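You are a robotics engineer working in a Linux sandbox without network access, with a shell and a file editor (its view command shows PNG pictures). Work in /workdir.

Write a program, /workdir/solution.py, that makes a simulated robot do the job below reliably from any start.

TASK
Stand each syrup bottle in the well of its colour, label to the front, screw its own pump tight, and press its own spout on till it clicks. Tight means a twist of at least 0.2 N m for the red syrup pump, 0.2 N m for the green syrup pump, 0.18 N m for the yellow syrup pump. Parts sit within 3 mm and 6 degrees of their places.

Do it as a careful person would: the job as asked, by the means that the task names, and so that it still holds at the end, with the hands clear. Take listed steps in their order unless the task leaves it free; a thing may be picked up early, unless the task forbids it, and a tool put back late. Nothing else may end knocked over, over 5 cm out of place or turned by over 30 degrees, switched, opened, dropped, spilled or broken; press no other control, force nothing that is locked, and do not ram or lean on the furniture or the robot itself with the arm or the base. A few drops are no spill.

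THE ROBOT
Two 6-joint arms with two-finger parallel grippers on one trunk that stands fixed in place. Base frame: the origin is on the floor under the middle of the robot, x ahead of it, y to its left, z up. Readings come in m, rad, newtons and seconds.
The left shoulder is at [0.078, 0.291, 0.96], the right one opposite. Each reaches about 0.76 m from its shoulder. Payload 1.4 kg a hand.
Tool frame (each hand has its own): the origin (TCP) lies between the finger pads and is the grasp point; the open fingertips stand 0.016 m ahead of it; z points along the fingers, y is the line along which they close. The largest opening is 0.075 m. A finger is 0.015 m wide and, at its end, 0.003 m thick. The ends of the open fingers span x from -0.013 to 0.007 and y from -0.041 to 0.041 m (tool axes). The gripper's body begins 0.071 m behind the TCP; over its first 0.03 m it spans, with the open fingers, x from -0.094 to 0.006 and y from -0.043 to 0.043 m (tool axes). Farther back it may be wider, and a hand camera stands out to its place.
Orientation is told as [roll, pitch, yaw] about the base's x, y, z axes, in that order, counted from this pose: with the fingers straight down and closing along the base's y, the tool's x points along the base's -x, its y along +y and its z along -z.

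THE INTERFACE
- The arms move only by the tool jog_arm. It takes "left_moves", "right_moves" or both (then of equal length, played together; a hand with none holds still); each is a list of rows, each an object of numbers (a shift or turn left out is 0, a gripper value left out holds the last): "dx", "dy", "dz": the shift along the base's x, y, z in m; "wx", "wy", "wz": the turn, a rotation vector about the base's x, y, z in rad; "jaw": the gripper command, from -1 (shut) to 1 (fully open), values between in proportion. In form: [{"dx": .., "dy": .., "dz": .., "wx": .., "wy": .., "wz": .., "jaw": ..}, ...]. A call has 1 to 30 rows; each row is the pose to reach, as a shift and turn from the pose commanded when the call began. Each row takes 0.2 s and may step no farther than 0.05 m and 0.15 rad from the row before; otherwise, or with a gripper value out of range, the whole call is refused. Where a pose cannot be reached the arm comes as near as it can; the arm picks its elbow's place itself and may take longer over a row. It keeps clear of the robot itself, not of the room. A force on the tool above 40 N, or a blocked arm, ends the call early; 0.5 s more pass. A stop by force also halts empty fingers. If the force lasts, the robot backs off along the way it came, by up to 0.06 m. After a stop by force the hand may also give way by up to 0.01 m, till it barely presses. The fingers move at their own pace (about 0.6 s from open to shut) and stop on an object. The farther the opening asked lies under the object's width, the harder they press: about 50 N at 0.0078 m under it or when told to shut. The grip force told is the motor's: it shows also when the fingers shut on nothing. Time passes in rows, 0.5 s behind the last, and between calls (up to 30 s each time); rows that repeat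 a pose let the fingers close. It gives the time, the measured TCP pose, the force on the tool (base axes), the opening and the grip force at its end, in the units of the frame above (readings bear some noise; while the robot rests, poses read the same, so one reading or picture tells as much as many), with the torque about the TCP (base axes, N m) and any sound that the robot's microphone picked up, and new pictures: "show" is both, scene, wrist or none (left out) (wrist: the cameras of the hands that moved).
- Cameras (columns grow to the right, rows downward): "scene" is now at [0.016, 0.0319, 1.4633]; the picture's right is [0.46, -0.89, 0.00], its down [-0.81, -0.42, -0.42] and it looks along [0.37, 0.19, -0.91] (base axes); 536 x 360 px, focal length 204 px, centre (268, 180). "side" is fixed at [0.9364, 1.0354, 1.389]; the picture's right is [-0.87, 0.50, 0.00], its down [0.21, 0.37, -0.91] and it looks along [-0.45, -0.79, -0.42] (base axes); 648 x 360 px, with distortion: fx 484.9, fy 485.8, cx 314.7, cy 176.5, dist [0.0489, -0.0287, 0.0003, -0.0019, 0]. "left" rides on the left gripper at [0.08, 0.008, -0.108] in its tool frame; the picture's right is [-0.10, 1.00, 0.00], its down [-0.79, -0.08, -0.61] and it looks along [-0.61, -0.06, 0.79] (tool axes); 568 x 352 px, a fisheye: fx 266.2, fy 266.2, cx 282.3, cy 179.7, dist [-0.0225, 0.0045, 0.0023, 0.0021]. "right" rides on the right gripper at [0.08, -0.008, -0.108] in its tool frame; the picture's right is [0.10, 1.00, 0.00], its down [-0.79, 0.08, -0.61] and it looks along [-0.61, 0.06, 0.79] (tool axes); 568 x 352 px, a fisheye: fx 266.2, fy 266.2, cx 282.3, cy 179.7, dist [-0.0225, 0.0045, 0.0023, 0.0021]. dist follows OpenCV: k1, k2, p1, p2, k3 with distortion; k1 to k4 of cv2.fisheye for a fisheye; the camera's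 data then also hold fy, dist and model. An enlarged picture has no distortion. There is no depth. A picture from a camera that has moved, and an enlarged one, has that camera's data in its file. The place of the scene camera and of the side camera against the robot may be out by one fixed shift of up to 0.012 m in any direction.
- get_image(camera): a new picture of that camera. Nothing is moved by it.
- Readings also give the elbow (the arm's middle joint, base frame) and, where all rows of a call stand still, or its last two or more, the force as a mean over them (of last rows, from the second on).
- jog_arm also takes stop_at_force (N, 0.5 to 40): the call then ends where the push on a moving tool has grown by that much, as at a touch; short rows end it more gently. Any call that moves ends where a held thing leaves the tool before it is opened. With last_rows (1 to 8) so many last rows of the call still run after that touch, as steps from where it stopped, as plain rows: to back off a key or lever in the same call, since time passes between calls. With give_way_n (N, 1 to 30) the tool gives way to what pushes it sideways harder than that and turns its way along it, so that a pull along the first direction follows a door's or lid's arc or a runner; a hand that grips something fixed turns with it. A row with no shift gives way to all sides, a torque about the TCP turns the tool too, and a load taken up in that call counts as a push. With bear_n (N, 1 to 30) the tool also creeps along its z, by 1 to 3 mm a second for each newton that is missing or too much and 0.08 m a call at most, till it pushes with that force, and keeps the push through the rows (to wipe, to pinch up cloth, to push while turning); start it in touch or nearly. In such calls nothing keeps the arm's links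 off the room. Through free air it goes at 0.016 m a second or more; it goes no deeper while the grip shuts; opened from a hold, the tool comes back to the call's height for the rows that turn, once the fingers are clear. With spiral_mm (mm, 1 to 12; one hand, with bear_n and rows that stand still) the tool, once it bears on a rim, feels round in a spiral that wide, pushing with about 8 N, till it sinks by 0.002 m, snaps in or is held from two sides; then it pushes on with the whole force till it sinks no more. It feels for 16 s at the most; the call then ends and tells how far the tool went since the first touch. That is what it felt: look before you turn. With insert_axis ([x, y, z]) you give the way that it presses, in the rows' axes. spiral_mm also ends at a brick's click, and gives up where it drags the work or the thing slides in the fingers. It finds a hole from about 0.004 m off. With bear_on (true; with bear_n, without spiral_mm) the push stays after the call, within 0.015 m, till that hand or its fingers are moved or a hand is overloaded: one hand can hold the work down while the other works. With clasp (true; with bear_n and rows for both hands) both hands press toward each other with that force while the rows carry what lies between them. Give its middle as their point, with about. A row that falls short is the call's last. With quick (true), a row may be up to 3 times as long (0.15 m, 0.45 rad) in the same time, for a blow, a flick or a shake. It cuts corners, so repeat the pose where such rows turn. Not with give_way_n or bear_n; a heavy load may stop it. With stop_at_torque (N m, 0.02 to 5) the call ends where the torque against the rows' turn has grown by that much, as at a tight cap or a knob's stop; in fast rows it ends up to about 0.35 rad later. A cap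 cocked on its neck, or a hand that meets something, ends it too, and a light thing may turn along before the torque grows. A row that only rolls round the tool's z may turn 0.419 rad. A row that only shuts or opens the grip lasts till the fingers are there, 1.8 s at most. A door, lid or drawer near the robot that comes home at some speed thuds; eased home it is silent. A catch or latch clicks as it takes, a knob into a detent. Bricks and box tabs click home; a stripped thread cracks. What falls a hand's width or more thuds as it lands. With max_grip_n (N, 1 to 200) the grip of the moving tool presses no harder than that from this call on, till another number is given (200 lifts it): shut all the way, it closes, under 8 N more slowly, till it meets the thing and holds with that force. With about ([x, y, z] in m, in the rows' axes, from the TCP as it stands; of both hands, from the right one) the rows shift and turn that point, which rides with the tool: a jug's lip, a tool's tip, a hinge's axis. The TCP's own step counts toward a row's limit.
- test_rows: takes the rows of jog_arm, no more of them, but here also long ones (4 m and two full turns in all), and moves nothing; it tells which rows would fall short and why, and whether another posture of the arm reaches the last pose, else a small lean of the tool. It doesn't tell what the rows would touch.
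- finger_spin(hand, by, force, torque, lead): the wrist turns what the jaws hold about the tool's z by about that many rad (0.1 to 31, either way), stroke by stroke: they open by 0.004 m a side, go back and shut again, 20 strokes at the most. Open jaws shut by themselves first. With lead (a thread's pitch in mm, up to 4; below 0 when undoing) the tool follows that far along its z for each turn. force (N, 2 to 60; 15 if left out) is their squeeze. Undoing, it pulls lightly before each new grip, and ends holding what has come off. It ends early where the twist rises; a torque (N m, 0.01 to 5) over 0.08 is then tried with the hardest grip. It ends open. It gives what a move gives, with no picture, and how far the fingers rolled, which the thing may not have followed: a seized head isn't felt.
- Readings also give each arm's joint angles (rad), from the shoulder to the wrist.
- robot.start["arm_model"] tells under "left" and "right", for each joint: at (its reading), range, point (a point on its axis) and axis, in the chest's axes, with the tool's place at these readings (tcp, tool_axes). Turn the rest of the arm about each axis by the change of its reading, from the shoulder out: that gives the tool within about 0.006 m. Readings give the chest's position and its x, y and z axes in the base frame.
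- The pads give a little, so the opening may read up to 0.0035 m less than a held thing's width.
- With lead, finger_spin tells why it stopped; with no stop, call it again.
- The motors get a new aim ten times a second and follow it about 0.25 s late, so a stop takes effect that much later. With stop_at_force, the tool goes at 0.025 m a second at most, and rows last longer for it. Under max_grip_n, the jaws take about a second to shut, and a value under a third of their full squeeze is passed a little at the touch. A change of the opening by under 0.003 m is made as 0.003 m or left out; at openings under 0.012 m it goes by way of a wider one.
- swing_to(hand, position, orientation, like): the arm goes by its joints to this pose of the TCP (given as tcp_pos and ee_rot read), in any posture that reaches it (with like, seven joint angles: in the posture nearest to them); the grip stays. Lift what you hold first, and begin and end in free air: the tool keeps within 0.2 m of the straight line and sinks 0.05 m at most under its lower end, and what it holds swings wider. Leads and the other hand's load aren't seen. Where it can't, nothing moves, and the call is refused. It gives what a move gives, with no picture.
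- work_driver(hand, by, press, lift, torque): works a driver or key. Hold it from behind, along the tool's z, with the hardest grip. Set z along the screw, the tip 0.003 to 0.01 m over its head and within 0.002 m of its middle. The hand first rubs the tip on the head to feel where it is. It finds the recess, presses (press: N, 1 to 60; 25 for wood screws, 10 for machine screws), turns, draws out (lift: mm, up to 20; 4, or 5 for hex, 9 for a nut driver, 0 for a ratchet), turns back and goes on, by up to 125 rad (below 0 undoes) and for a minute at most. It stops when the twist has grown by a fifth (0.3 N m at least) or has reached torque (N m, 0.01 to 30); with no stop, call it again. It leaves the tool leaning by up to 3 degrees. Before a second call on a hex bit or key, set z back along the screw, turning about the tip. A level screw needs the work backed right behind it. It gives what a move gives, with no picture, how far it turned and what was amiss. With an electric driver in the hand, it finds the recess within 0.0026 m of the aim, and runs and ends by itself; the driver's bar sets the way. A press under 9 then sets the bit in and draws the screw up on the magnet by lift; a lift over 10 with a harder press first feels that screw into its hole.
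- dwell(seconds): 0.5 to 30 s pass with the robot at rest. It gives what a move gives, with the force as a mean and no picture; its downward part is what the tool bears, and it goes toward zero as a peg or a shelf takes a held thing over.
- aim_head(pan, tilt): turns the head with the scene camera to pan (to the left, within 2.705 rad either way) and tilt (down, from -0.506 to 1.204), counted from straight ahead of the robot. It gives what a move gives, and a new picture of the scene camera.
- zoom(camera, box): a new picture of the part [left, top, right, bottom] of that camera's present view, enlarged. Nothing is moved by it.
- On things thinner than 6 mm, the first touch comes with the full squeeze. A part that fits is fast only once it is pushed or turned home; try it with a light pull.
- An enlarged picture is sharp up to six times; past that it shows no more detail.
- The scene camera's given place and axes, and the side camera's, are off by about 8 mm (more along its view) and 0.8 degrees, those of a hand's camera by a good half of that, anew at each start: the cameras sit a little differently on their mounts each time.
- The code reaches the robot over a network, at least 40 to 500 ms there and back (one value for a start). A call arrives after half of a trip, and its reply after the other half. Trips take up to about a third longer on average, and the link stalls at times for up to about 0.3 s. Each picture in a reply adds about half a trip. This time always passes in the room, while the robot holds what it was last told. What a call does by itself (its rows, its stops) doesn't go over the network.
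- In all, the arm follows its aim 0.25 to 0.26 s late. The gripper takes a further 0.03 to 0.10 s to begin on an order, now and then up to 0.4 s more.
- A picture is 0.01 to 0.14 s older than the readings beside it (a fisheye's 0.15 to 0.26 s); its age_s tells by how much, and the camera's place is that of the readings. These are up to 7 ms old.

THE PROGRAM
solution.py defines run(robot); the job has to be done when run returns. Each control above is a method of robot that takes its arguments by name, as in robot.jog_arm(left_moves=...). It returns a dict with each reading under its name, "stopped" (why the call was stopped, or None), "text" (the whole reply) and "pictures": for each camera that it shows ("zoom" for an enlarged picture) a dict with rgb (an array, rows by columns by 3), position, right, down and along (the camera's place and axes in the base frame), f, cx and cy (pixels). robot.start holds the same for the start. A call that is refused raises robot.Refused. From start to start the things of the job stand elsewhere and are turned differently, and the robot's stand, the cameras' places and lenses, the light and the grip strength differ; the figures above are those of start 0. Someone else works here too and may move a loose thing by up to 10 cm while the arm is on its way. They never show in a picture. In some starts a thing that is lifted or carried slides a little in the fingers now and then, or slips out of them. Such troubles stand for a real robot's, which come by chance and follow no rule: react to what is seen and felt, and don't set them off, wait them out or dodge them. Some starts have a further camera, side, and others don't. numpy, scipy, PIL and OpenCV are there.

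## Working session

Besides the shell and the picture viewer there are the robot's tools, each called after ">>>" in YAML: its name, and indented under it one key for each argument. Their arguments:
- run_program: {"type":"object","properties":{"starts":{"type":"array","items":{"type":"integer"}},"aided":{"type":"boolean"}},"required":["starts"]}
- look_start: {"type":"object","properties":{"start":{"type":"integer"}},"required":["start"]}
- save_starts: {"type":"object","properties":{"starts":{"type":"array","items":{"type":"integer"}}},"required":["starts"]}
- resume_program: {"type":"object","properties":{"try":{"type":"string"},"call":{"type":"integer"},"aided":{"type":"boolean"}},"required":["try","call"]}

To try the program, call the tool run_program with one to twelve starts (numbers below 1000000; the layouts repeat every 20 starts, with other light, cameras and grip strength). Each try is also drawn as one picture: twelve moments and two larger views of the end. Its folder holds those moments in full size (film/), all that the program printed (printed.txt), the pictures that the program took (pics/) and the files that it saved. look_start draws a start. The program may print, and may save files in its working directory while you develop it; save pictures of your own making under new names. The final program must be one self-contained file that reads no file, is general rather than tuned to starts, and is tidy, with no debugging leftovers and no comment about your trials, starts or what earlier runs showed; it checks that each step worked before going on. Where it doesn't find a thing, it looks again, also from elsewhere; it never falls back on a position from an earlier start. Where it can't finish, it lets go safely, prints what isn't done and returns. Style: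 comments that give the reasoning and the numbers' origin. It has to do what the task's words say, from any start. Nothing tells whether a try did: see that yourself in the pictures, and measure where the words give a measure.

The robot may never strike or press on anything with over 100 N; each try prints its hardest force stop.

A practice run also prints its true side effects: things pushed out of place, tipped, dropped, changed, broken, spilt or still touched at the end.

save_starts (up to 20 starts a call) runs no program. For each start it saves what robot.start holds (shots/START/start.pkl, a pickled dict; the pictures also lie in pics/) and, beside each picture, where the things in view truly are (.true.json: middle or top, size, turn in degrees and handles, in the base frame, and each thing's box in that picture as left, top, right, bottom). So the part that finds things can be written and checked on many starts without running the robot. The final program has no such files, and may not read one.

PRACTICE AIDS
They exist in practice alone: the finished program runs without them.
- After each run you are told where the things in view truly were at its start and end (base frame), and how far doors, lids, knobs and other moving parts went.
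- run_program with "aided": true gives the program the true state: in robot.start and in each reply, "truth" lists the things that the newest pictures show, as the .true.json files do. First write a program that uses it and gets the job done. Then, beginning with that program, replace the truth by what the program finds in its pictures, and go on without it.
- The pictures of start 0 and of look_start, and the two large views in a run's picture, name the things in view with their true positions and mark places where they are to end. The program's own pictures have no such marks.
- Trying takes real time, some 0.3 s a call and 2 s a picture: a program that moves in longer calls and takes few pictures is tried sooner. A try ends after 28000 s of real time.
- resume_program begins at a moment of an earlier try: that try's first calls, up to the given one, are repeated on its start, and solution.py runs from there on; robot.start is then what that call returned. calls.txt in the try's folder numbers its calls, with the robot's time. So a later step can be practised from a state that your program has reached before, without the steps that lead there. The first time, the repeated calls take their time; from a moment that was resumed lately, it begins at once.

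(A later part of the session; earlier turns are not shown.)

```bash
cd /workdir; cat src/h_hands.py src/i_skills.py
```

```text
# ---------------------------------------------------------------- looking, taking and carrying

GOOD = 0.4      # the share of an outline that must lie on edges in a hand's picture
SQUEEZE = 45    # N


class Lost(Setback):
    """A thing is not where it was thought to be."""

    def __init__(self, thing):
        super().__init__(f"{thing} is not where it was")
        self.thing = thing


class Hands:
    """Both arms at work among the things. One works at a time, while the other is parked."""

    def __init__(self, robot, bench):
        self.bench = bench
        self.arms = [Arm(robot, side) for side in ("left", "right")]
        self.doubted = None     # a thing that seemed to have moved at the last first look

    def travel(self, arm, goal, pace=30 * MM, **options):
        path = route(arm, goal, self.bench.columns(), arm.balls(options.get("opening", 0)))
        if arm.move(path, pace, **options):
            raise Setback(f"{arm} has met something on its way")

    def park(self, arm):
        """Takes an arm out of the head's view; a load stays upright and over the table."""
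        side = np.sign(arm.base[1])
        home = frame([0.22, 0.5 * side, 1.0], hand_axes(40 * DEG * side, 15 * DEG))
        if arm.load:
            kept = upright((0, 0, 0), -azimuth_of(inverse(arm.hold))) @ inverse(arm.hold)
            home = frame([0.38, 0.38 * side, 1.03], kept[:3, :3])
        if apart(arm.pose, home)[0] > 0.05:
            self.travel(arm, home, 45 * MM)

    def back_off(self, arm):
        """Gets clear of whatever the hand or its load is at."""
        if arm.load:
            if arm.load.seat:
                arm.move([raised(arm.pose, KINDS[arm.load.kind].lift)], 8 * MM)
                arm.load.seat = None
        elif arm.at:
            arm.grip(KINDS[arm.at.kind].width + GAP)
            arm.at = None
            arm.move([backed(arm.pose, LOOK_BACK)], 15 * MM)

    def calibrate(self, arm):
        """Finds how the hand's camera sits, from where it sees its own fingers."""
        arm.move([frame([0.34, 0.28 * np.sign(arm.base[1]), 0.99], hand_axes(0, 5 * DEG))])
        free = freedom(0.4 * DEG, 0.4 * DEG, 4 * MM, 4 * MM, arm.camera[:3, 3])
        poses = []
        for opening in (60 * MM, 40 * MM):
            arm.grip(opening)
            shape = finger_shape(arm.opening)
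            view = arm.view(carry(arm.pose, np.vstack([p.points for p in shape[::2]])), 14 * MM)
            view.open[:] = 1
            fit = view.find(shape, inverse(arm.camera), free)
            poses += [fit.pose] * int(fit.score > GOOD)
        if poses:
            arm.camera = inverse(nudged(poses[0], offset(poses[0], poses[-1]) / 2))

    def check_load(self, arm, view):
        """Measures how the load lies in the fingers."""
        load = arm.load
        # Against a thing of its own colour the load has no edges to go by.
        shape = load.shape + [p for other in self.bench.standing for p in placed(
            [p for p in other.shape if p.paint == load.colour and other.kind == "pump"],
            inverse(arm.load_pose) @ other.pose, "cover", 20)]
        # Between flat pads a thing can slide and swing, but hardly shift or lean sideways. A
        # seat holds a thin tube or stem upright. Only a slide takes it farther than the first try.
        swung = 0.5 * DEG if load.seat and load.kind != "bottle" else 2.5 * DEG
        yaw = {"bottle": DEG, "pump": 0, "spout": 3 * DEG}[load.kind]
        fits = []
        for wider in (1, 3):
            free = freedom((0.6 * DEG, wider * swung), wider * yaw, (wider * 2.5 * MM, 0.6 * MM),
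                           wider * 2.5 * MM, KINDS[load.kind].pads * UP, azimuth_of(inverse(arm.hold)))
            fits.append(view.find(shape, inverse(arm.camera) @ arm.hold, free, wider * 3000))
            if fits[-1].score > 0.7:
                break
        fit = max(fits, key=lambda fit: fit.merit)
        if fit.score < GOOD:
            raise Setback(f"{load} is not seen in the fingers")
        arm.hold = arm.camera @ fit.pose

    def picture(self, arm, things, margin):
        """A view of these things and of the load, which is measured and then masked."""
        spots = [thing.spots for thing in things]
        view = arm.view(np.vstack(spots + ([carry(arm.load_pose, arm.load.points)] if arm.load else [])),
                        margin)
        if arm.load:
            self.check_load(arm, view)
            view.hide(arm.load.shape, inverse(arm.camera) @ arm.hold, 2 * MM)
        return view

    def sight(self, arm, group, margin, lean, yaw, across, height, tries):
        """Locates the hand against a group of things; gives the pose at which it seemed to be."""
        view, guide = self.picture(arm, group, margin), group[0]
        middle = carry(inverse(guide.pose), np.mean([thing.middle for thing in group], axis=0))
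        free = freedom(lean, yaw * (guide.kind != "pump"), across, height, middle)
        fit = self.bench.fit(view, group, free, tries)
        if fit.score < GOOD:
            raise Lost(guide)
        arm.locate(guide.pose @ inverse(fit.pose) @ inverse(arm.camera))
        return view.eye @ fit.pose

    def first_look(self, arm, thing):
        """After a long way the reading may be out by 25 mm and 6 degrees, and the head by as much."""
        base, error = thing.base, arm.error
        wider = 1.8 if self.doubted is base else 1
        doubted, self.doubted = self.doubted, base
        seen = self.sight(arm, self.bench.group(base), wider * 40 * MM, 2.5 * DEG, 4 * DEG,
                          wider * 12 * MM, 8 * MM, int(wider * 15000))
        # A greater jump may mean that the thing has been moved against the others.
        if doubted is not base and apart(seen, base.pose)[0] > 32 * MM:
            arm.error = error
            raise Lost(base)
        self.doubted = None

    def look(self, arm, thing, but=None):
        """Measures where the hand is against a thing, after a short way."""
        # The stand or the rack tells the hand's turn best; a thing in it has a little play.
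        self.sight(arm, self.bench.group(thing.base, but), 22 * MM, 1.2 * DEG, 2 * DEG, 5 * MM, 5 * MM,
                   6000)
        if thing.seat:
            return self.sight(arm, [thing], 14 * MM, 0.3 * DEG, 2 * DEG, 1 * MM, 2.5 * MM, 3000)
        return thing.pose

    def inspect(self, arm, thing):
        """Measures how a thing sits in its seat, against the rest of the stand."""
        seen = self.look(arm, thing, but=thing)
        hand = inverse(thing.pose) @ arm.pose
        thing.put(level(seen), thing.seat)
        arm.locate(thing.pose @ hand)

    def draw_near(self, arm, thing, pose, spot, **options):
        """Brings the hand to a pose by a thing, and locates it there.

        The first look is taken from where the hand's error can do no harm and much is in view,
        the second from as near as the spot that matters is in view.
        """
        shifts = np.array([up * UP - back * heading(azimuth_of(pose))
                           for back in np.arange(0, 0.2, 0.02) for up in np.arange(0, 0.13, 0.02)])
        poses = np.array([frame(shift) @ pose for shift in shifts])
        balls = arm.balls(options.get("opening", 0))
        gap = gaps(self.bench.columns(), poses, balls).min(1)
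        spots = np.vstack([other.spots[::8] for other in self.bench.group(thing.base)])
        cost = (np.linalg.norm(shifts, axis=1) / 0.1 + 100 * (arm.room(poses) < 2 * DEG)
                + [10 * (1 - arm.sees(there, spot[None])) for there in poses])
        far = np.argmin(cost + np.maximum(WIDE_GAP - gap, 0) / (8 * MM)
                        - [3 * arm.sees(there, spots) for there in poses])
        near = np.argmin(cost + np.maximum(min(gap[0], 10 * MM) - gap, 0) / MM)
        self.travel(arm, poses[far], **options)
        self.first_look(arm, thing)
        self.travel(arm, poses[near], 15 * MM)
        self.look(arm, thing)
        if near:
            self.travel(arm, pose, 8 * MM)

    def approach(self, arm, thing, grip):
        """Brings the open fingers to either side of a thing."""
        def hand(distance):
            return backed(thing.pose @ grip, distance)

        self.draw_near(arm, thing, hand(LOOK_BACK), thing.middle, opening=KINDS[thing.kind].width + GAP)
        arm.at = thing
        arm.move([hand(LOOK_BACK / 2)], 15 * MM)
        self.look(arm, thing)
        if arm.move([hand(0)], 10 * MM, stop_at_force=12):
            raise Lost(thing)
        self.look(arm, thing)
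        arm.settle(hand(0), 1.5 * MM)

    def clasp(self, arm, thing):
        arm.grip(0, max_grip_n=SQUEEZE)
        if abs(arm.opening - KINDS[thing.kind].width) > 4 * MM:
            raise Setback(f"the fingers have missed {thing}")

    def take(self, arm, thing, grip):
        self.approach(arm, thing, grip)
        hold = inverse(arm.pose) @ thing.pose
        self.clasp(arm, thing)
        # The pads centre the thing and square it to themselves.
        pads = KINDS[thing.kind].pads * UP
        hold = frame(carry(hold, pads) * [1, 0, 1],
                     swing(hold[:3, 2], hold[:3, 2] * [1, 0, 1]) @ hold[:3, :3]) @ frame(-pads)
        arm.load, arm.hold = thing, hold
        thing.put(None)
        arm.move([raised(arm.pose, KINDS[thing.kind].lift)], 10 * MM)
        self.picture(arm, [], 18 * MM)

    def let_go(self, arm, pose, seat=None):
        arm.load.put(pose, seat)
        arm.at, arm.load = arm.load, None
        self.back_off(arm)
# ---------------------------------------------------------------- putting things in their places

# The pumps need 0.2 N m, the joints' friction may add 0.15 to the reading, and at about 0.9
# the stand begins to turn on the table.
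TWIST = 0.55


def set_down(hands, arm, rest):
    """Stands the load on the table or a tray, whose height it finds by touch."""
    stand = hands.bench.stand
    hover = raised(rest.pose, 40 * MM) @ inverse(arm.hold)
    hands.travel(arm, backed(hover, LOOK_BACK / 2))
    if arm.sees(arm.pose, stand.spots) > 0.4:
        hands.first_look(arm, stand)
    else:
        hands.picture(arm, [], 18 * MM)
    hands.travel(arm, raised(rest.pose, 25 * MM) @ inverse(arm.hold), 10 * MM)
    # Friction in the joints may feign one touch, but not two at the same height.
    for _ in range(6):
        height = arm.load_pose[2, 3]
        if not arm.shift((rest.pose[2, 3] - 30 * MM - height) * UP, 1.5 * MM, stop_at_force=6):
            break
        if height - arm.load_pose[2, 3] < 1.5 * MM:
            place = [*arm.load_pose[:2, 3], rest.pose[2, 3]]
            return hands.let_go(arm, upright(place, yaw_of(arm.load_pose)))
    raise Setback(f"{arm.load} finds nothing to stand on")


def into_well(hands, arm, rest):
    """Lowers a bottle into its well, one corner first.

    The well leaves less than 1 mm of play, which the arm can't hit. A leaning bottle's lowest
    corner goes in with room to spare; it is drawn into the well's corner, and there set upright.
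    """
    bottle, stand = arm.load, rest.seat

    def hand(corner, lean, inset, depth):
        """The lowest corner lies `inset` mm inside the well's corner and `depth` mm under its rim."""
        foot = corner * BOTTLE_WIDTH / 2
        leaning = turn(lean * DEG * unit(np.cross(UP, corner)))
        return (rest.pose @ frame(foot - corner * inset * MM + (WELL_DEPTH - depth * MM) * UP, leaning)
                @ frame(-foot) @ inverse(arm.hold))

    def ease(corner):
        poses = np.array([hand(corner, 13, -3, 6), hand(corner, 13, 15, -28)])
        gap = gaps(hands.bench.columns(), poses, hand_balls(arm.opening)).min()
        # A corner on the camera's side keeps the hand's tilt from growing.
        return (min(arm.room(poses).min() / (10 * DEG), gap / (10 * MM), 1)
                - 0.1 * corner @ heading(azimuth_of(inverse(arm.hold))))

    corner = max(box((-1, 1), (-1, 1), (0,)), key=ease)
    hands.draw_near(arm, stand, hand(corner, 13, 15, -28), raised(rest.pose, WELL_DEPTH)[:3, 3])
    for station in ((13, 15, -10), (13, 8.5, -3)):
        arm.move([hand(corner, *station)], 3 * MM)
        hands.look(arm, stand)
    bottle.seat = stand
    for stages in ([(13, 3.5, 1), (13, -3.4, 6.5)], [(6, -3.4, 12)], [(0, 0, 18)], [(0, 0, 33)]):
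        if arm.move([hand(corner, *stage) for stage in stages], 1.5 * MM, True, stop_at_force=12):
            break
    hands.look(arm, stand)
    distance, angle = apart(arm.load_pose, rest.pose)
    if distance > 4 * MM or angle > 5 * DEG:
        raise Setback(f"{bottle} has caught on its well")
    hands.let_go(arm, rest.pose, stand)
    hands.inspect(arm, bottle)
    if apart(bottle.pose, rest.pose)[0] > 3 * MM:
        raise Setback(f"{bottle} does not stand on the floor of its well")
    bottle.put(rest.pose, stand)
    bottle.fast = True


def into_hole(hands, arm, rest):
    """Threads a pump's tube into a bottle or the rack, and lets the collar come to rest."""
    pump, seat = arm.load, rest.seat
    mouth = BOTTLE_HEIGHT - PUMP_LOOSE if seat.kind == "bottle" else 0

    def hand(height):
        return raised(rest.pose, height) @ inverse(arm.hold)

    spot = raised(rest.pose, mouth)[:3, 3]
    hands.draw_near(arm, seat, hand(mouth + TUBE_LENGTH + 22 * MM), spot)
    arm.move([hand(mouth + TUBE_LENGTH + 8 * MM)], 3 * MM)
    if arm.sees(arm.pose, spot[None]):
        hands.look(arm, seat)
    arm.settle(hand(mouth + TUBE_LENGTH + 8 * MM), 2 * MM)
    pump.seat = seat
    # The pump's thick body enters from 30 mm on, and the collar goes over the neck from 6 mm on.
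    for height in (65 * MM, 35 * MM, 14 * MM, 9 * MM):
        if arm.move([hand(height)], 5 * MM, stop_at_force=8):
            raise Setback(f"{pump} has met something on its way into {seat}")
        hands.look(arm, seat)
    arm.settle(hand(9 * MM), 1.2 * MM)
    arm.shift(-13 * MM * UP, 1 * MM, stop_at_force=8)
    hands.look(arm, seat)
    if apart(arm.load_pose, rest.pose)[0] > 6 * MM:
        raise Setback(f"{pump} has caught on {seat}")
    hands.let_go(arm, rest.pose, seat)


def tighten(hands, pump):
    """Screws a pump down stroke by stroke, until it is low enough and bears the twist."""
    arm, tilt, first, last = best_stroke(hands.arms, pump, hands.bench.columns(pump))

    def hand(azimuth, down=0.0):
        return frame(pump.pose[:3, 3] - down * UP) @ grip_on("pump", azimuth, tilt)

    def now():
        return first + wrap(azimuth_of(arm.pose) - first)

    def sweep(end, step, down=0.0, **options):
        azimuths = np.linspace(now(), end, int(abs(end - now()) / step) + 2)[1:]
        return arm.move([hand(azimuth, down) for azimuth in azimuths], 25 * MM, **options)

    def regrip(azimuth):
        arm.grip(COLLAR_WIDTH + GAP)
        sweep(azimuth, 7 * DEG)
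        hands.inspect(arm, pump)
        arm.settle(hand(azimuth), 1.5 * MM)

    def twist_home():
        """Each 1.5 degrees past the thread's end wind the soft wrist up by about 0.18 N m."""
        for azimuth in np.arange(now(), last - 3 * DEG, -1.5 * DEG)[1:12]:
            arm.move([hand(azimuth, 1.5 * MM)], touching=True)
            if arm.torque[2] > TWIST:
                return True
        return False

    hands.approach(arm, pump, inverse(pump.pose) @ hand(first))
    # The thread takes three turns, and up to one more to catch.
    for stroke in range(int(5 * 2 * np.pi / (first - last))):
        hands.clasp(arm, pump)
        # A light push keeps the collar on the thread, which sinks by 0.7 mm a stroke at most.
        bears = sweep(last, 3.2 * DEG, 1.5 * MM, touching=True, stop_at_torque=0.25) and twist_home()
        regrip(first)
        if bears and pump.local[2, 3] < PUMP_TIGHT + 2 * MM:
            pump.local[:3, 3], pump.fast = PUMP_TIGHT * UP, True
            return hands.back_off(arm)
        if bears:
            # Stiff while still high, it is cross-threaded: turned back, it can catch anew.
            for _ in range(stroke + 2):
                regrip(last)
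                hands.clasp(arm, pump)
                sweep(first, 3.2 * DEG, touching=True)
            raise Setback(f"{pump} has jammed on its thread")
    raise Setback(f"{pump} does not come tight")


def onto_stem(hands, arm, rest):
    """Sets a spout on its stem and presses it home. It finds the stem from 1.5 mm off at most."""
    spout, pump = arm.load, rest.seat

    def hand(height):
        return raised(rest.pose, height) @ inverse(arm.hold)

    def lower(height, pace):
        arm.shift(raised(rest.pose, height)[:3, 3] - arm.load_pose[:3, 3], pace)

    def miss():
        return offset(rest.pose, arm.load_pose)

    hands.draw_near(arm, pump, hand(40 * MM), rest.pose[:3, 3])
    spout.seat = pump
    for _ in range(6):
        arm.move([hand(28 * MM)], 3 * MM)
        hands.look(arm, pump)
        # The stem's tip stands 9.7 mm over the spout's place.
        for height in (19 * MM, 12.5 * MM):
            lower(height, 2 * MM)
            hands.look(arm, pump)
        if np.linalg.norm(miss()[3:]) > 3 * DEG:
            continue
        lower(5 * MM, 1 * MM)
        arm.push(arm.command, 8)
        hands.look(arm, pump)
        if miss()[2] < 4 * MM:
            break
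    else:
        raise Setback(f"{spout} does not find its stem")
    slack, arm.sounds = arm.slack, []
    for force in range(10, 31, 4):
        arm.push(slack, force)
        if "snap" in arm.sounds or arm.force[2] > 33:
            break
    clicked = "snap" in arm.sounds
    # Without some push left, the hand would spring back and lift the bottle by the spout.
    arm.push(slack, 4)
    if not clicked:
        raise Setback(f"{spout} does not click")
    hands.let_go(arm, rest.pose, pump)
    spout.fast = True
    hands.inspect(arm, spout)
    distance, angle = apart(spout.pose, rest.pose)
    if distance > 3 * MM or angle > 6 * DEG:
        print(f"{spout} has clicked, but seems {distance / MM:.0f} mm and {angle / DEG:.0f} degrees off")
```

```bash
cd /workdir; cat src/j_job.py dev/harness.py dev/fv.py
```

```text
# ---------------------------------------------------------------- the job

MOST_SETBACKS = 7       # for one part


class Job:
    def __init__(self, robot):
        self.robot, self.bench = robot, Bench()
        self.hands = Hands(robot, self.bench)
        self.wide = None        # the head's whole view
        self.views = None       # its enlargements, as last taken with both hands empty
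        self.lost = None

    def holder(self):
        return next((arm for arm in self.hands.arms if arm.load), None)

    def seat_of(self, part):
        under = {"pump": "bottle", "spout": "pump"}.get(part.kind)
        return self.bench.parts[under, part.colour] if under else self.bench.stand

    def head_views(self):
        """Three overlapping enlargements of the work area."""
        views = []
        for y in np.linspace(*WORK_AREA[:, 1], 5)[1:4]:
            corners = self.wide.pixels(box(WORK_AREA[:, 0], (y - 0.16, y + 0.16), (TABLE, TABLE + 0.14)))
            views.append(enlarged(self.robot, "scene", np.maximum(corners.min(0), 0),
                                  np.minimum(corners.max(0), self.wide.size)))
        return views

    def survey(self):
        """Finds every loose thing anew, as someone may have moved it."""
        bench = self.bench
        for arm in self.hands.arms:
            self.hands.park(arm)
        views = self.head_views()
        if self.holder():
            loose = [bench.stand]       # the waiting arm hides much of the rest
        else:
            loose, self.views = [thing for thing in bench.things if not thing.seat], views
        last = {thing: [Rest(thing.pose, None)] for thing in loose if thing.known}
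        for thing in last:
            if thing is self.lost or not bench.track(views, thing):
                thing.put(None)
        self.lost = None
        for thing in loose:
            if not thing.known and not bench.seek(views, thing, last.get(thing, [])):
                if thing is bench.rack and thing in last:
                    thing.put(last[thing][0].pose)      # once empty, it has no colour to go by
                elif not self.holder():
                    self.look_around(thing)
        if bench.extent is None:
            bench.extent = cv2.convexHull(np.float32([s[:2] for t in bench.standing for s in t.spots]))

    def look_around(self, thing):
        """Looks for a thing with a hand's camera, from high above and from several sides."""
        bench, hands = self.bench, self.hands
        kin = [other.middle for other in bench.standing if other.kind == thing.kind and not other.seat]
        middles = [np.array([0.47, y, TABLE]) for y in (0.35, 0.1, -0.15)]
        middles.sort(key=lambda middle: min([np.linalg.norm(middle - spot) for spot in kin], default=0))
        for middle, aside in itertools.product(middles, np.radians([-100, 100, 0])):
            arm = min(hands.arms, key=lambda arm: np.linalg.norm(arm.base - middle))
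            azimuth = bearing(arm, frame(middle)) + aside
            pose = frame(middle + 0.24 * UP - 0.17 * heading(azimuth), hand_axes(azimuth, 5 * DEG))
            if arm.room(pose[None])[0] < LEAST_ROOM:
                continue
            hands.travel(arm, pose)
            guides = [other for other in bench.standing if not other.seat and other.kind != "spout"
                      and arm.sees(pose, other.spots) > 0.7]
            if guides:
                hands.doubted = max(guides, key=lambda other: arm.sees(pose, other.spots))
                with contextlib.suppress(Lost):
                    hands.first_look(arm, hands.doubted)
            found = bench.seek([arm.view(middle + box((-0.13, 0.13), (-0.13, 0.13), (0, 0.12)), 0)], thing)
            hands.park(arm)
            if found:
                return

    def goals(self, part):
        seat = self.seat_of(part)
        if part.kind == "bottle":
            return [Rest(well(part.colour), seat)]
        if part.kind == "pump":
            return [Rest(upright(PUMP_LOOSE * UP, yaw * DEG), seat) for yaw in range(0, 360, 15)]
        # The card shows the nozzles to the front.
        return [Rest(upright(SPOUT_HOME * UP, yaw_of(inverse(seat.pose) @ self.bench.stand.pose)), seat)]

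    def rests(self, part):
        if part.kind == "pump":
            places, step = [Rest(hole, self.bench.rack) for hole in self.bench.free_holes(part)], 15
        else:
            places, step = self.bench.free_spots(self.views), 30
        return [place._replace(local=place.local @ upright((0, 0, 0), yaw * DEG))
                for place in places for yaw in range(0, 360, step)]

    def carry(self, part, goals, rests):
        """Takes a part, unless it is held already, and puts it in the next place on its way."""
        def plan():
            return next_leg(self.hands.arms, part, goals, rests, self.bench.columns(part))

        leg = plan()
        if not leg.arm.load:
            part.failed_ways.append(leg.way)
            self.hands.take(leg.arm, part, leg.grip)
            part.failed_ways.pop()
            leg = plan()
        if not leg.rest.seat:
            set_down(self.hands, leg.arm, leg.rest)
        else:
            {"bottle": into_well, "pump": into_hole, "spout": onto_stem}[part.kind](
                self.hands, leg.arm, leg.rest)

    def advance(self, part, setbacks):
        self.survey()
        if not self.bench.stand.known or not (part.known or self.holder()):
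            raise Setback(f"{part if self.bench.stand.known else self.bench.stand} is not to be seen")
        if part.kind == "pump" and part.known and part.seat is self.seat_of(part):
            tighten(self.hands, part)
        elif self.holder() and setbacks % 3 == 0:
            self.carry(part, self.rests(part), [])      # to take it afresh
        else:
            self.carry(part, self.goals(part), self.rests(part))

    def recover(self, setback):
        print(setback)
        self.lost = setback.thing.base if isinstance(setback, Lost) else None
        for arm in self.hands.arms:
            with contextlib.suppress(Setback):
                self.hands.back_off(arm)

    def put_away(self):
        """Sets down what is held, if it can be done."""
        for _ in range(3):
            if self.holder():
                try:
                    self.carry(self.holder().load, self.rests(self.holder().load), [])
                except Setback as setback:
                    self.recover(setback)

    def stage(self, kind):
        """Puts all parts of one kind in place, the far ones first, so as not to reach over any."""
        setbacks = {part: 0 for part in self.bench.things
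                    if part.kind == kind and (kind == "bottle" or self.seat_of(part).fast)}

        def turn_of(part):
            stand = self.bench.stand
            far = 0 if not stand.known else np.linalg.norm(
                (stand.pose @ well(part.colour))[:2, 3] - (0, -0.3 if kind == "pump" else 0))
            return not any(arm.load is part for arm in self.hands.arms), setbacks[part] // 2, -far

        # Each part takes up to four steps that work.
        for _ in range(len(setbacks) * (MOST_SETBACKS + 6)):
            waiting = [part for part in setbacks if not part.fast and setbacks[part] < MOST_SETBACKS]
            if not waiting:
                break
            part = min(waiting, key=turn_of)
            try:
                self.advance(part, setbacks[part])
            except Setback as setback:
                setbacks[part] += 1
                self.recover(setback)
                if setbacks[part] == MOST_SETBACKS:
                    self.put_away()

    def do(self):
        for arm in self.hands.arms:
            self.hands.calibrate(arm)
            self.hands.park(arm)
        self.wide = View(self.robot.aim_head(pan=0.2, tilt=1.0)["pictures"]["scene"])
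        self.survey()
        for kind in KINDS:
            self.stage(kind)

    def finish(self):
        self.put_away()
        for arm in self.hands.arms:
            with contextlib.suppress(Setback):
                self.hands.back_off(arm)
                self.hands.park(arm)
        undone = [str(part) for part in self.bench.parts.values() if not part.fast]
        print("Not in place: " + ", ".join(undone) if undone else "All three bottles are done.")


def run(robot):
    job = Job(robot)
    try:
        job.do()
    except (Setback, robot.Refused) as trouble:
        print(trouble)
    job.finish()


# ======== development harness (not part of the final program)
import pickle, time, traceback, os, sys
from PIL import Image
np.set_printoptions(precision=2, suppress=True, linewidth=200)
LOG = open("log.txt", "w")
TRUTH = {}
N = [0]
def log(*a): print(*a, file=LOG, flush=True)
class Spy:
    def __init__(s, robot):
        s.r = robot; s.start = robot.start; s.Refused = robot.Refused; s.t = 0
        for t in s.start.get("truth") or []: TRUTH[t["name"]] = t
    def __getattr__(s, name):
        def call(**k):
            r = getattr(s.r, name)(**k); N[0] += 1; s.t = r.get("time_s", s.t); s.last = r
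            for t in r.get("truth") or []: TRUTH[t["name"]] = t
            for h in ("left", "right"):
                if h + "_moves" in k:
                    rows = k[h + "_moves"]
                    log(f"  #{N[0]} t{s.t:.0f} {h[0]} n{len(rows)} to", np.array([rows[-1][x] for x in ("dx","dy","dz")]) * 1e3, np.array([rows[-1][x] for x in ("wx","wy","wz")]) / DEG,
                        {a: b for a, b in k.items() if "moves" not in a} or "", "at", np.array(r[h + "_tcp_pos"]) * 1e3, "w%.1f" % (r[h + "_grip_width"] * 1e3), "F", r[h + "_force"], "T", r[h + "_ft_torque"], r["stopped"] or "",
                        {a: b for a, b in r.items() if "sound" in a or "heard" in a} or "")
            return r
        return call
FITS = []
_find = View.find
def find_(self, shape, expected, free, tries=3000):
    t0 = time.process_time(); f = _find(self, shape, expected, free, tries)
    who = sys._getframe(1); name = (who.f_back.f_back.f_code.co_name if who.f_code.co_name == "fit" else who.f_code.co_name) + " " + str(who.f_locals.get("thing") or who.f_locals.get("load") or "")
    c = frame(np.vstack([p.points for p in shape if p.paint != 'cover']).mean(0)); d = inverse(expected @ c) @ f.pose @ c if f.pose is not None else np.eye(4)
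    log(f"  fit{len(FITS)} #{N[0]} {name} f{self.focal:.0f} score {f.score:.2f} shown {f.shown:.2f} m {f.merit:.2f} d", d[:3, 3] * 1e3, turn_vector(d) / DEG, "%.2fs" % (time.process_time() - t0))
    FITS.append((N[0], name, [tuple(p) for p in shape], expected, free, tries, tuple(f), np.packbits(self.open)))
    PICS[N[0]] = self.picture_
    return f
PICS = {}
_init = View.__init__
def init_(self, picture):
    _init(self, picture); self.picture_ = dict(picture, rgb=cv2.imencode(".png", picture["rgb"])[1])
View.find, View.__init__ = find_, init_
def true_pose(t):
    n = t['name']; c = np.array(t['centre']); y = (t['yaw'] + 90) * DEG
    if 'stand' in n: return upright([c[0], c[1], 0.767], y)
    if 'bottle' in n: return upright(c - [0, 0, 0.06], y)
    if 'spout' in n: return upright(c - [0, 0, 0.011] + 0.0145 * heading(y), y)
    return upright(c + [0, 0, 0.026], y)
def tell(word):
    for n, t in TRUTH.items():
        if word in n: log("  TRUE", n, t.get("centre"), t.get("yaw"), t.get("tilt"), t.get("foot_top_z"), {k: v for k, v in t.items() if k not in "name centre yaw tilt foot_top_z box size".split()} or "")
_print = print
def print(*a, **k):
    _print(*a, **k)
    if "file" not in k: log("SAID", *a)
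def traced(name, text):
    f = globals()[name]
    def g(*a, **k):
        log("STEP", name, f"#{N[0]}", text(*a)); return f(*a, **k)
    globals()[name] = g
def grip_text(arm, hand): return f"{arm.side} az {azimuth_of(hand) / DEG:.0f} tilt {np.arccos(min(1, -hand[2, 2])) / DEG:.0f}"
if "tighten" in globals():
    for n in ("set_down", "into_well", "into_hole", "onto_stem"):
        traced(n, lambda h, arm, rest: f"{arm.load} to {rest.seat} {rest.pose[:3, 3] * 1e3} " + grip_text(arm, rest.pose @ inverse(arm.hold)))
    traced("tighten", lambda h, p: str(p))
    _take, _inspect, _look = Hands.take, Hands.inspect, Hands.look
    def take_(s, arm, thing, grip):
        log("STEP take", f"#{N[0]}", thing, thing.pose[:3, 3] * 1e3, grip_text(arm, thing.pose @ grip)); return _take(s, arm, thing, grip)
    def inspect_(s, arm, thing):
        _inspect(s, arm, thing); log("SEEN", thing, thing.local[:3, 3] * 1e3, "yaw %.1f" % (yaw_of(inverse(s.bench.stand.pose) @ thing.pose) / DEG))
    def look_(s, arm, thing, but=None):
        r = _look(s, arm, thing, but); L = sys._getframe(1).f_locals
        if arm.load and "rest" in L:
            o = offset(L["rest"].pose, arm.load_pose); log("OFF", arm.load, o[:3] * 1e3, o[3:] / DEG, "F", arm.force)
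        return r
    Hands.take, Hands.inspect, Hands.look = take_, inspect_, look_
_run = globals().get("experiment") or run
def run(robot):
    try: _run(Spy(robot))
    except Exception:
        log(traceback.format_exc()); print("CRASH", traceback.format_exc()[-300:])
    finally: pickle.dump((FITS, PICS), open("fits.pkl", "wb"))
# fv.py RUN fit indices... : draws the fits
from lib import *
import sys,os
def load(run): return pickle.load(open(glob.glob(f'/workdir/runs/{run}*/fits.pkl')[0],'rb'))
def view_of(F,P,i):
    n,name,sh,E,free,tries,f,op=F[i]; p=dict(P[n]); p['rgb']=cv2.imdecode(p['rgb'],1); v=View(p); v.open=np.unpackbits(op)[:v.open.size].reshape(v.open.shape)
    return v,name,[Piece(*x) for x in sh],E,free,tries,Fit(*(tuple(f)+(0,))[:4])
if __name__=='__main__':
    F,P=load(sys.argv[1]); ims=[]; a=sys.argv[2:]; idx=[]
    for x in a: idx+=list(range(int(x.split('-')[0]),int(x.split('-')[-1])+1))
    for i in idx:
        if i>=len(F): break
        v,name,sh,E,free,tries,f=view_of(F,P,i)
        ims.append(draw(v,[(sh,f.pose if f.pose is not None else E)],f'{i} {name} {f.score:.2f}'))
    n=len(ims); grid(ims,min(n,3) if n<=6 else 4,1 if n<=3 else 0.8 if n<=6 else 0.62)
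```

>>> run_program:
  starts: [43]
  aided: true

```text
start 43: the program ran to its end; ended at 1627 s after 813 calls; force stops 0; side effects: none; picture: runs/033_start43/film.png
truly, at the start (base frame, m): syrup stand middle [0.48, 0.014, 0.749], turned -139.0 degrees; red syrup bottle middle [0.493, 0.319, 0.794], turned -87.0 degrees; green syrup bottle middle [0.582, 0.244, 0.794], turned -87.0 degrees; yellow syrup bottle middle [0.412, 0.235, 0.794], turned -87.0 degrees; red syrup pump middle [0.587, -0.269, 0.807], turned -94.0 degrees; red pump spout middle [0.42, -0.173, 0.745], turned -94.0 degrees; green syrup pump middle [0.417, -0.257, 0.807], turned -94.0 degrees; green pump spout middle [0.515, -0.196, 0.745], turned -77.0 degrees; yellow syrup pump middle [0.502, -0.263, 0.807], turned -94.0 degrees; yellow pump spout middle [0.59, -0.185, 0.745], turned -94.0 degrees; syrup pump tray middle [0.505, -0.221, 0.781], turned -94.0 degrees; syrup bottle tray middle [0.495, 0.279, 0.735], turned -87.0 degrees
truly, at the end (base frame, m): syrup stand middle [0.48, 0.014, 0.749], turned -139.0 degrees; red syrup bottle middle [0.544, 0.069, 0.799], turned -141.0 degrees; green syrup bottle middle [0.48, 0.014, 0.799], turned -141.0 degrees; yellow syrup bottle middle [0.415, -0.041, 0.799], turned -141.0 degrees; red syrup pump middle [0.544, 0.069, 0.818], turned -96.0 degrees; red pump spout middle [0.535, 0.08, 0.889], turned -139.0 degrees; green syrup pump middle [0.48, 0.014, 0.818], turned -51.0 degrees; green pump spout middle [0.471, 0.025, 0.889], turned -140.0 degrees; yellow syrup pump middle [0.415, -0.041, 0.818], turned -51.0 degrees; yellow pump spout middle [0.405, -0.03, 0.889], turned -139.0 degrees; syrup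 bottle tray middle [0.495, 0.279, 0.735], turned -87.0 degrees
All three bottles are done.
```

```bash
cd /workdir; ls runs/033_start43; grep -E "STEP|SAID|SEEN|Traceback" runs/033_start43/log.txt | cut -c1-150
```

```text
calls.txt
film
film.png
fits.pkl
log.txt
pics
printed.txt
solution.py
STEP take #19 the red bottle [477.22 332.71 734.  ] left az 4 tilt 30
STEP into_well #30 the red bottle to the stand [532.36  86.55 739.  ] left az -49 tilt 31
SEEN the red bottle [ -1.31  85.34 -27.55] yaw 0.5
STEP take #52 the green bottle [566.08 259.28 734.  ] left az 4 tilt 20
STEP into_well #64 the green bottle to the stand [468.59  30.29 739.  ] left az -49 tilt 21
SEEN the green bottle [ -0.09   0.37 -27.75] yaw 0.1
STEP take #85 the yellow bottle [398.84 247.86 734.  ] left az 4 tilt 30
STEP into_well #99 the yellow bottle to the stand [405.03 -26.07 739.  ] left az -48 tilt 31
SEEN the yellow bottle [ -0.23 -84.21 -28.2 ] yaw 0.2
STEP take #121 the red pump [ 579.77 -246.92  833.  ] right az 27 tilt 50
STEP into_hole #136 the red pump to the red bottle [532.31  86.65 853.  ] right az 27 tilt 50
STEP tighten #168 the red pump
SEEN the red pump [ -0.44  -0.71 113.52] yaw -135.0
SEEN the red pump [ -0.08  -0.45 112.81] yaw -135.0
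SEEN the red pump [  0.07  -0.29 112.11] yaw -135.0
SEEN the red pump [ -0.13  -0.41 111.57] yaw -135.0
SEEN the red pump [ -0.27  -0.33 110.82] yaw -135.0
SEEN the red pump [  0.02  -0.33 110.35] yaw -135.0
SEEN the red pump [ -0.48  -0.5  109.59] yaw -135.0
SEEN the red pump [ -0.43  -0.38 108.87] yaw -135.0
SEEN the red pump [ -0.39  -0.58 108.42] yaw -135.0
SEEN the red pump [ -0.37  -0.45 107.7 ] yaw -135.0
SEEN the red pump [ -0.47  -0.46 106.97] yaw -135.0
SEEN the red pump [ -0.42  -0.54 106.44] yaw -135.0
SEEN the red pump [ -0.53  -0.56 105.69] yaw -135.0
SEEN the red pump [ -0.55  -0.66 105.18] yaw -135.0
SEEN the red pump [ -0.51  -0.63 105.12] yaw -135.0
STEP take #296 the green pump [ 410.17 -238.62  833.  ] right az -3 tilt 35
STEP into_hole #310 the green pump to the green bottle [468.71  30.28 853.  ] right az 41 tilt 34
STEP tighten #347 the green pump
SEEN the green pump [ -0.12  -0.97 113.37] yaw -90.0
SEEN the green pump [  0.03  -0.72 112.81] yaw -90.0
SEEN the green pump [ -0.07  -0.74 112.22] yaw -90.0
SEEN the green pump [ -0.38  -0.72 111.67] yaw -90.0
SEEN the green pump [ -0.29  -0.75 110.99] yaw -90.0
SEEN the green pump [ -0.29  -0.84 110.29] yaw -90.0
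SEEN the green pump [ -0.36  -0.7  109.79] yaw -90.0
SEEN the green pump [ -0.2   -0.78 109.06] yaw -90.0
SEEN the green pump [ -0.31  -0.8  108.4 ] yaw -90.0
SEEN the green pump [ -0.13  -0.75 107.63] yaw -90.0
SEEN the green pump [ -0.26  -0.89 107.17] yaw -90.0
SEEN the green pump [ -0.26  -0.8  106.32] yaw -90.0
SEEN the green pump [ -0.34  -0.66 105.73] yaw -90.0
SEEN the green pump [ -0.17  -0.77 105.16] yaw -90.0
SEEN the green pump [ -0.39  -0.76 105.16] yaw -90.0
STEP take #474 the yellow pump [ 495.83 -242.92  833.  ] right az -3 tilt 30
STEP into_hole #488 the yellow pump to the yellow bottle [405.04 -26.01 853.  ] right az 41 tilt 31
STEP tighten #523 the yellow pump
SEEN the yellow pump [ -0.32   0.14 113.43] yaw -90.0
SEEN the yellow pump [ -0.27   0.66 112.84] yaw -90.0
SEEN the yellow pump [ -0.2    0.7  112.05] yaw -90.0
SEEN the yellow pump [ -0.37   0.65 111.36] yaw -90.0
SEEN the yellow pump [ -0.08   0.41 110.73] yaw -90.0
SEEN the yellow pump [ -0.28   0.57 110.13] yaw -90.0
SEEN the yellow pump [ -0.22   0.32 109.58] yaw -90.0
SEEN the yellow pump [ -0.17   0.34 108.99] yaw -90.0
SEEN the yellow pump [ -0.31   0.7  108.33] yaw -90.0
SEEN the yellow pump [ -0.07   0.71 107.53] yaw -90.0
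SEEN the yellow pump [  0.13   0.68 106.88] yaw -90.0
SEEN the yellow pump [ -0.41   0.68 106.27] yaw -90.0
SEEN the yellow pump [ -0.31   0.21 105.64] yaw -90.0
SEEN the yellow pump [ -0.36   0.38 104.94] yaw -90.0
STEP take #648 the red spout [ 428.45 -156.73  734.  ] left az -23 tilt 40
STEP onto_stem #660 the red spout to the red pump [532.52  86.58 878.  ] left az -69 tilt 40
SEEN the red spout [-0.11  0.57 33.89] yaw 0.7
STEP take #689 the green spout [ 521.44 -172.88  734.  ] right az -5 tilt 30
STEP set_down #701 the green spout to None [370. 100. 730.] right az 10 tilt 30
STEP take #712 the green spout [373.97  98.48 730.  ] left az 30 tilt 30
STEP onto_stem #724 the green spout to the green pump [468.76  30.28 878.  ] left az -48 tilt 29
SEEN the green spout [ 0.09 -0.18 34.27] yaw -0.5
STEP take #753 the yellow spout [ 596.36 -164.59  734.  ] right az -2 tilt 30
STEP set_down #765 the yellow spout to None [370. 125. 730.] right az 30 tilt 30
STEP take #776 the yellow spout [377.02 123.38 730.  ] left az 30 tilt 30
STEP onto_stem #787 the yellow spout to the yellow pump [405.02 -25.87 878.  ] left az -48 tilt 30
SEEN the yellow spout [ 0.42 -0.09 34.16] yaw 0.1
SAID All three bottles are done.
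```

View /workdir/runs/033_start43/film.png

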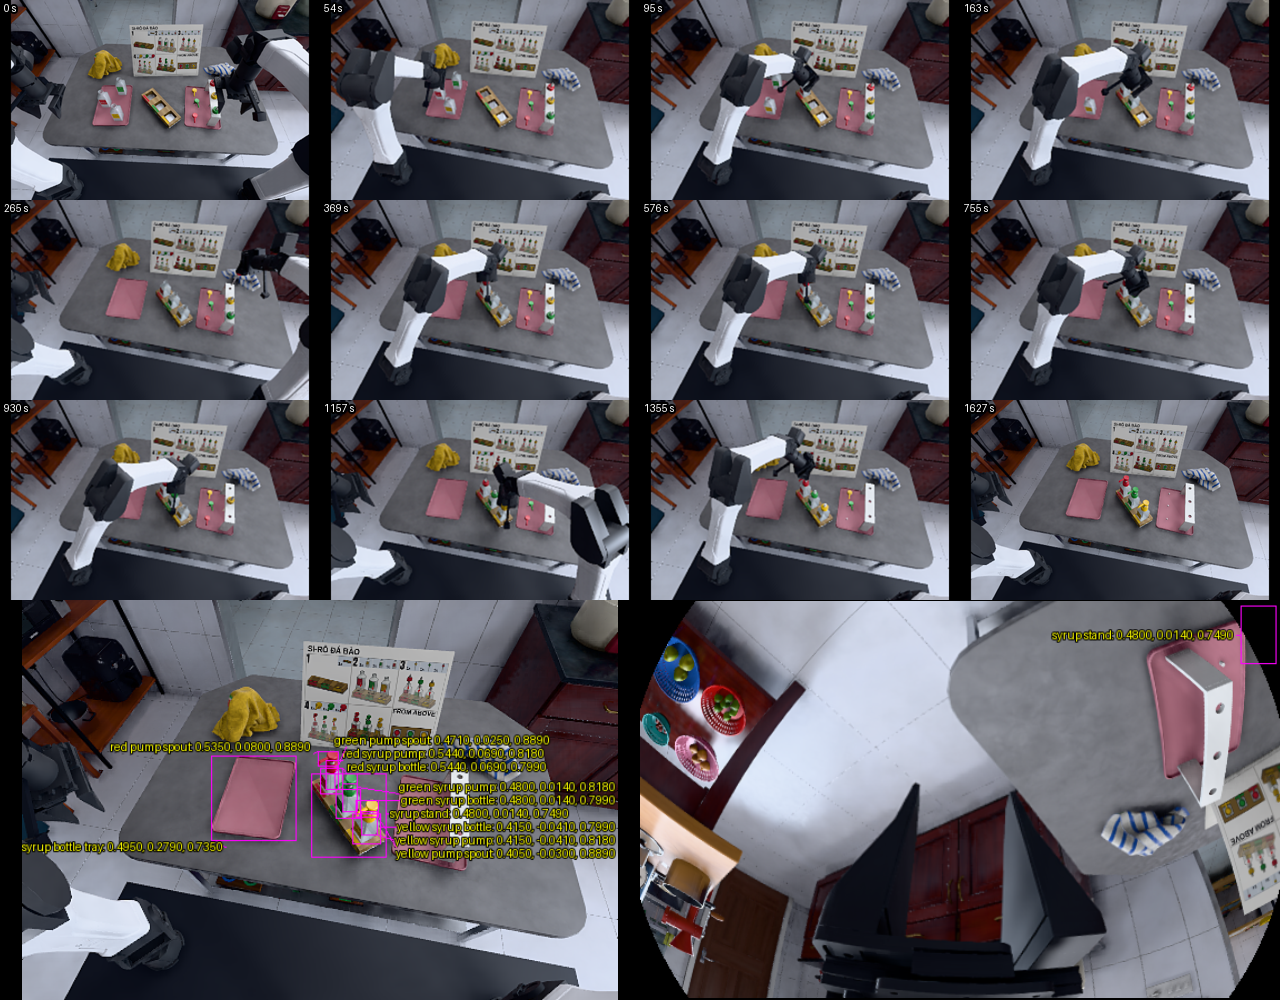

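```bash
cd /workdir; awk '{print $3,$4}' runs/033_start43/calls.txt | cut -c1-14 | sort | uniq -c | sort -rn | head -8; head -5 runs/033_start43/calls.txt | cut -c1-200; grep -E "^  fit" runs/033_start43/log.txt | awk '{n[$3]++; t[$3]+=substr($NF,1,length($NF)-1)} END{for(k in n) print k,n[k],t[k]}'; grep -E "^  fit" runs/033_start43/log.txt | grep -v try_out | grep -E "score 0\.[0-5]" | cut -c1-150 | head -60; grep OFF runs/033_start43/log.txt | cut -c1-120
```

```text
    485 s jog_arm
    327 s zoom
      1 s aim_head
1 2.4 s jog_arm
2 3.9 s jog_arm
3 4.1 s zoom
4 5.8 s jog_arm
5 6.0 s zoom
seek 60 10.8
calibrate 4 0.57
check_load 104 13.15
look 242 87.41
first_look 25 14.19
track 70 21.55
  fit18 #16 seek the rack f573 score 0.56 shown 1.00 m 0.50 d [ 9.34 -1.79 -1.88] [-0.67 -0.68  1.72] 0.18s
  fit20 #16 seek the rack f604 score 0.55 shown 1.00 m 0.49 d [1.07 0.94 0.37] [-0.04 -0.05 -0.44] 0.17s
  fit23 #16 seek the red pump f573 score 0.00 shown 1.00 m 0.46 d [ 0.12  0.15 -0.22] [-0.12 -0.1   0.  ] 0.09s
  fit24 #16 seek the red pump f573 score 0.00 shown 1.00 m 0.49 d [-0.96  0.08  0.18] [-0.18 -0.04  0.  ] 0.09s
  fit25 #16 seek the green pump f573 score 0.00 shown 1.00 m 0.46 d [ 0.12  0.15 -0.22] [-0.12 -0.1   0.  ] 0.09s
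  fit31 #16 seek the red bottle f573 score 0.05 shown 1.00 m 0.14 d [ 1.81  8.68 -2.77] [ 0.14  0.1  -2.51] 0.15s
  fit32 #16 seek the red bottle f573 score 0.59 shown 1.00 m 0.25 d [1.7  0.79 0.96] [-0.39 -0.03 -3.07] 0.16s
  fit33 #16 seek the red bottle f573 score 0.27 shown 1.00 m 0.13 d [ 1.99  1.68 -1.03] [-0.07  0.01  0.44] 0.15s
  fit34 #16 seek the red bottle f573 score 0.05 shown 1.00 m 0.12 d [ 1.61  6.14 -2.21] [ 0.11  0.13 -1.94] 0.15s
  fit35 #16 seek the red bottle f640 score 0.08 shown 1.00 m 0.17 d [-3.71 -0.63 -3.58] [-0.08 -0.14 -0.71] 0.21s
  fit36 #16 seek the red bottle f573 score 0.49 shown 1.00 m 0.21 d [-2.23  3.52  0.81] [-0.02 -0.27  2.86] 0.15s
  fit40 #16 seek the green bottle f573 score 0.49 shown 1.00 m 0.20 d [-0.9   1.01 -0.82] [-0.03  0.01 -0.62] 0.19s
  fit41 #16 seek the green bottle f573 score 0.46 shown 1.00 m 0.21 d [ 0.56 -0.93  0.43] [-0.06  0.03 -0.78] 0.20s
  fit42 #16 seek the green bottle f573 score 0.54 shown 1.00 m 0.20 d [0.59 0.11 0.44] [0.08 0.12 2.13] 0.19s
  fit46 #16 seek the yellow bottle f573 score 0.59 shown 1.00 m 0.20 d [0.8  5.01 3.67] [0.26 0.18 4.08] 0.22s
  fit47 #16 seek the yellow bottle f573 score 0.59 shown 1.00 m 0.22 d [0.51 4.45 3.62] [0.21 0.29 5.55] 0.21s
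  fit48 #16 seek the yellow bottle f573 score 0.38 shown 1.00 m 0.20 d [-0.36 -2.3  -1.79] [ 0.06 -0.04  1.87] 0.20s
  fit52 #16 seek the red spout f573 score 0.33 shown 1.00 m 0.44 d [ 5.12 -1.39 -0.94] [-0.04  0.13 -3.47] 0.16s
  fit53 #16 seek the red spout f573 score 0.30 shown 1.00 m 0.39 d [ 4.75 -1.79 -1.02] [-0.01  0.1  -3.23] 0.17s
  fit54 #16 seek the red spout f573 score 0.39 shown 1.00 m 0.44 d [ 1.62 -1.37 -1.1 ] [-0.05  0.13 -3.39] 0.16s
  fit55 #16 seek the red spout f640 score 0.33 shown 1.00 m 0.38 d [ 5.2   1.26 -2.37] [-0.07  0.08 -1.82] 0.16s
  fit56 #16 seek the red spout f640 score 0.28 shown 1.00 m 0.38 d [ 4.94  0.27 -2.96] [-0.06  0.07 -2.8 ] 0.16s
  fit57 #16 seek the red spout f640 score 0.35 shown 1.00 m 0.39 d [ 1.54 -2.23 -2.63] [-0.04  0.06 -2.54] 0.16s
  fit190 #193 look the red pump f927 score 0.57 shown 1.00 m 0.77 d [-0.4   0.05 -0.71] [0.05 0.09 0.  ] 0.17s
  fit202 #230 look the red pump f932 score 0.58 shown 1.00 m 0.79 d [-0.09 -0.04 -0.72] [-0.01  0.06  0.  ] 0.18s
  fit208 #248 look the red pump f932 score 0.56 shown 1.00 m 0.77 d [ 0.12 -0.08 -0.74] [0.05 0.09 0.  ] 0.18s
OFF the red bottle [ -0.71 -18.71  45.97] [-12.93   1.25  -0.3 ] F [-0.4 -0.3  0.2]
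OFF the red bottle [ -2.52 -15.36  37.53] [-12.86   1.28  -0.03] F [ 0.7 -0.2  0.3]
OFF the red bottle [-0.55  1.51  0.8 ] [-0.25  0.6   0.67] F [-2.2  1.1  0.4]
OFF the green bottle [ -3.86 -17.25  45.09] [-12.61   1.63  -0.63] F [-0.5  0.2 -0.5]
OFF the green bottle [ -5.47 -12.3   33.22] [-12.7    1.71  -0.4 ] F [ 1.6 -2.1 -1. ]
OFF the green bottle [0.23 0.09 0.75] [-0.76  0.3  -0.09] F [-0.5  0.1  4.7]
OFF the yellow bottle [19.41  1.27 45.55] [ -0.68 -12.04  -0.41] F [ 0.2 -0.1  0.2]
OFF the yellow bottle [10.96  0.37 35.04] [ -0.32 -12.58  -0.12] F [ 0.6 -0.8  0.1]
OFF the yellow bottle [0.13 0.99 0.38] [ 0.04 -0.27  0.13] F [-1.2  0.1  4.1]
OFF the red pump [ 1.62 -0.13 65.6 ] [-0.16  0.46  0.34] F [1.3 1.1 0.2]
OFF the red pump [ 1.49 -0.32 38.34] [ 0.35  0.12 -0.33] F [-1.6 -0.2 -0.4]
OFF the red pump [ 2.62  0.34 14.52] [ 0.4  -0.09  0.23] F [-0.6  0.6  1.1]
OFF the red pump [ 1.36  1.94 10.4 ] [ 0.28 -0.16  0.53] F [-0.1 -0.1  0.9]
OFF the red pump [ 1.75  0.36 -0.39] [0.53 0.33 0.43] F [-0.5 -0.1  1.9]
OFF the green pump [ -2.19  -2.45 102.69] [-1.17  1.04  0.45] F [2.6 0.9 0.4]
OFF the green pump [-0.84 -0.68 62.1 ] [-0.55  0.43  0.49] F [-0.1  0.4 -0.7]
OFF the green pump [ 0.26  0.82 39.55] [ 0.03 -0.52  0.01] F [-0.7  0.4  0. ]
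OFF the green pump [ 2.22 -0.09 15.48] [ 0.23 -0.14  0.09] F [-0.1  0.   0.6]
OFF the green pump [2.21 0.19 8.82] [ 0.13 -0.05  0.05] F [-0.3 -1.6  0.2]
OFF the green pump [-0.52 -0.99  0.44] [0.17 0.31 0.14] F [-1.  -0.3  4. ]
OFF the yellow pump [ -1.85   1.41 110.99] [0.94 0.39 0.79] F [ 0.7 -0.7  0.3]
OFF the yellow pump [ 0.53 -0.46 64.53] [-0.73  0.53  0.29] F [ 0.3 -0.5  0.8]
OFF the yellow pump [ 1.04  0.45 34.95] [-0.31  0.44 -0.02] F [0.5 0.  0.6]
OFF the yellow pump [ 1.15 -0.15 13.78] [-0.35 -0.17 -0.18] F [0.6 0.1 1.2]
OFF the yellow pump [3.52 1.54 9.03] [-0.19 -0.43  0.08] F [ 0.4 -0.8 -0.3]
OFF the yellow pump [0.39 0.03 0.36] [ 0.07 -0.21  0.18] F [-0.8  0.6  5.6]
OFF the red spout [-1.3   1.58 23.93] [ 0.25  0.73 -0.43] F [ 1.9 -0.3  0.3]
OFF the red spout [ 0.03 -0.29 22.47] [ 0.14  0.43 -0.46] F [-0.1  0.8 -0.5]
OFF the red spout [ 0.31 -0.51 12.97] [ 0.15  0.36 -0.42] F [ 1.  -0.3  0.9]
OFF the red spout [ 0.3  -0.32  1.23] [ 0.    0.5  -0.14] F [-2.2  1.6  7.2]
OFF the green spout [ 2.38  0.66 27.25] [-0.31 -0.06 -0.26] F [ 0.7  1.2 -0.2]
OFF the green spout [ 0.38  0.23 17.87] [-0.08  0.25 -0.37] F [ 1.1  0.  -0.5]
OFF the green spout [-0.59  0.56 11.02] [ 0.11  0.19 -0.27] F [ 1.6 -0.4 -0.3]
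OFF the green spout [ 0.24 -0.14  1.05] [ 0.11  0.23 -0.49] F [ 0.5 -0.5  7.3]
OFF the yellow spout [ 1.55  0.53 27.78] [-0.15  0.21 -0.27] F [-0.5  0.8 -0.5]
OFF the yellow spout [ 0.9  -0.27 19.81] [-0.18  0.2  -0.27] F [-1.   0.1  0.7]
OFF the yellow spout [ 0.15  0.13 12.35] [-0.13  0.29 -0.22] F [-0.5  0.2  0.7]
OFF the yellow spout [ 0.44 -0.31  1.21] [ 0.01  0.33 -0.28] F [-2.1  1.9  5.1]
```

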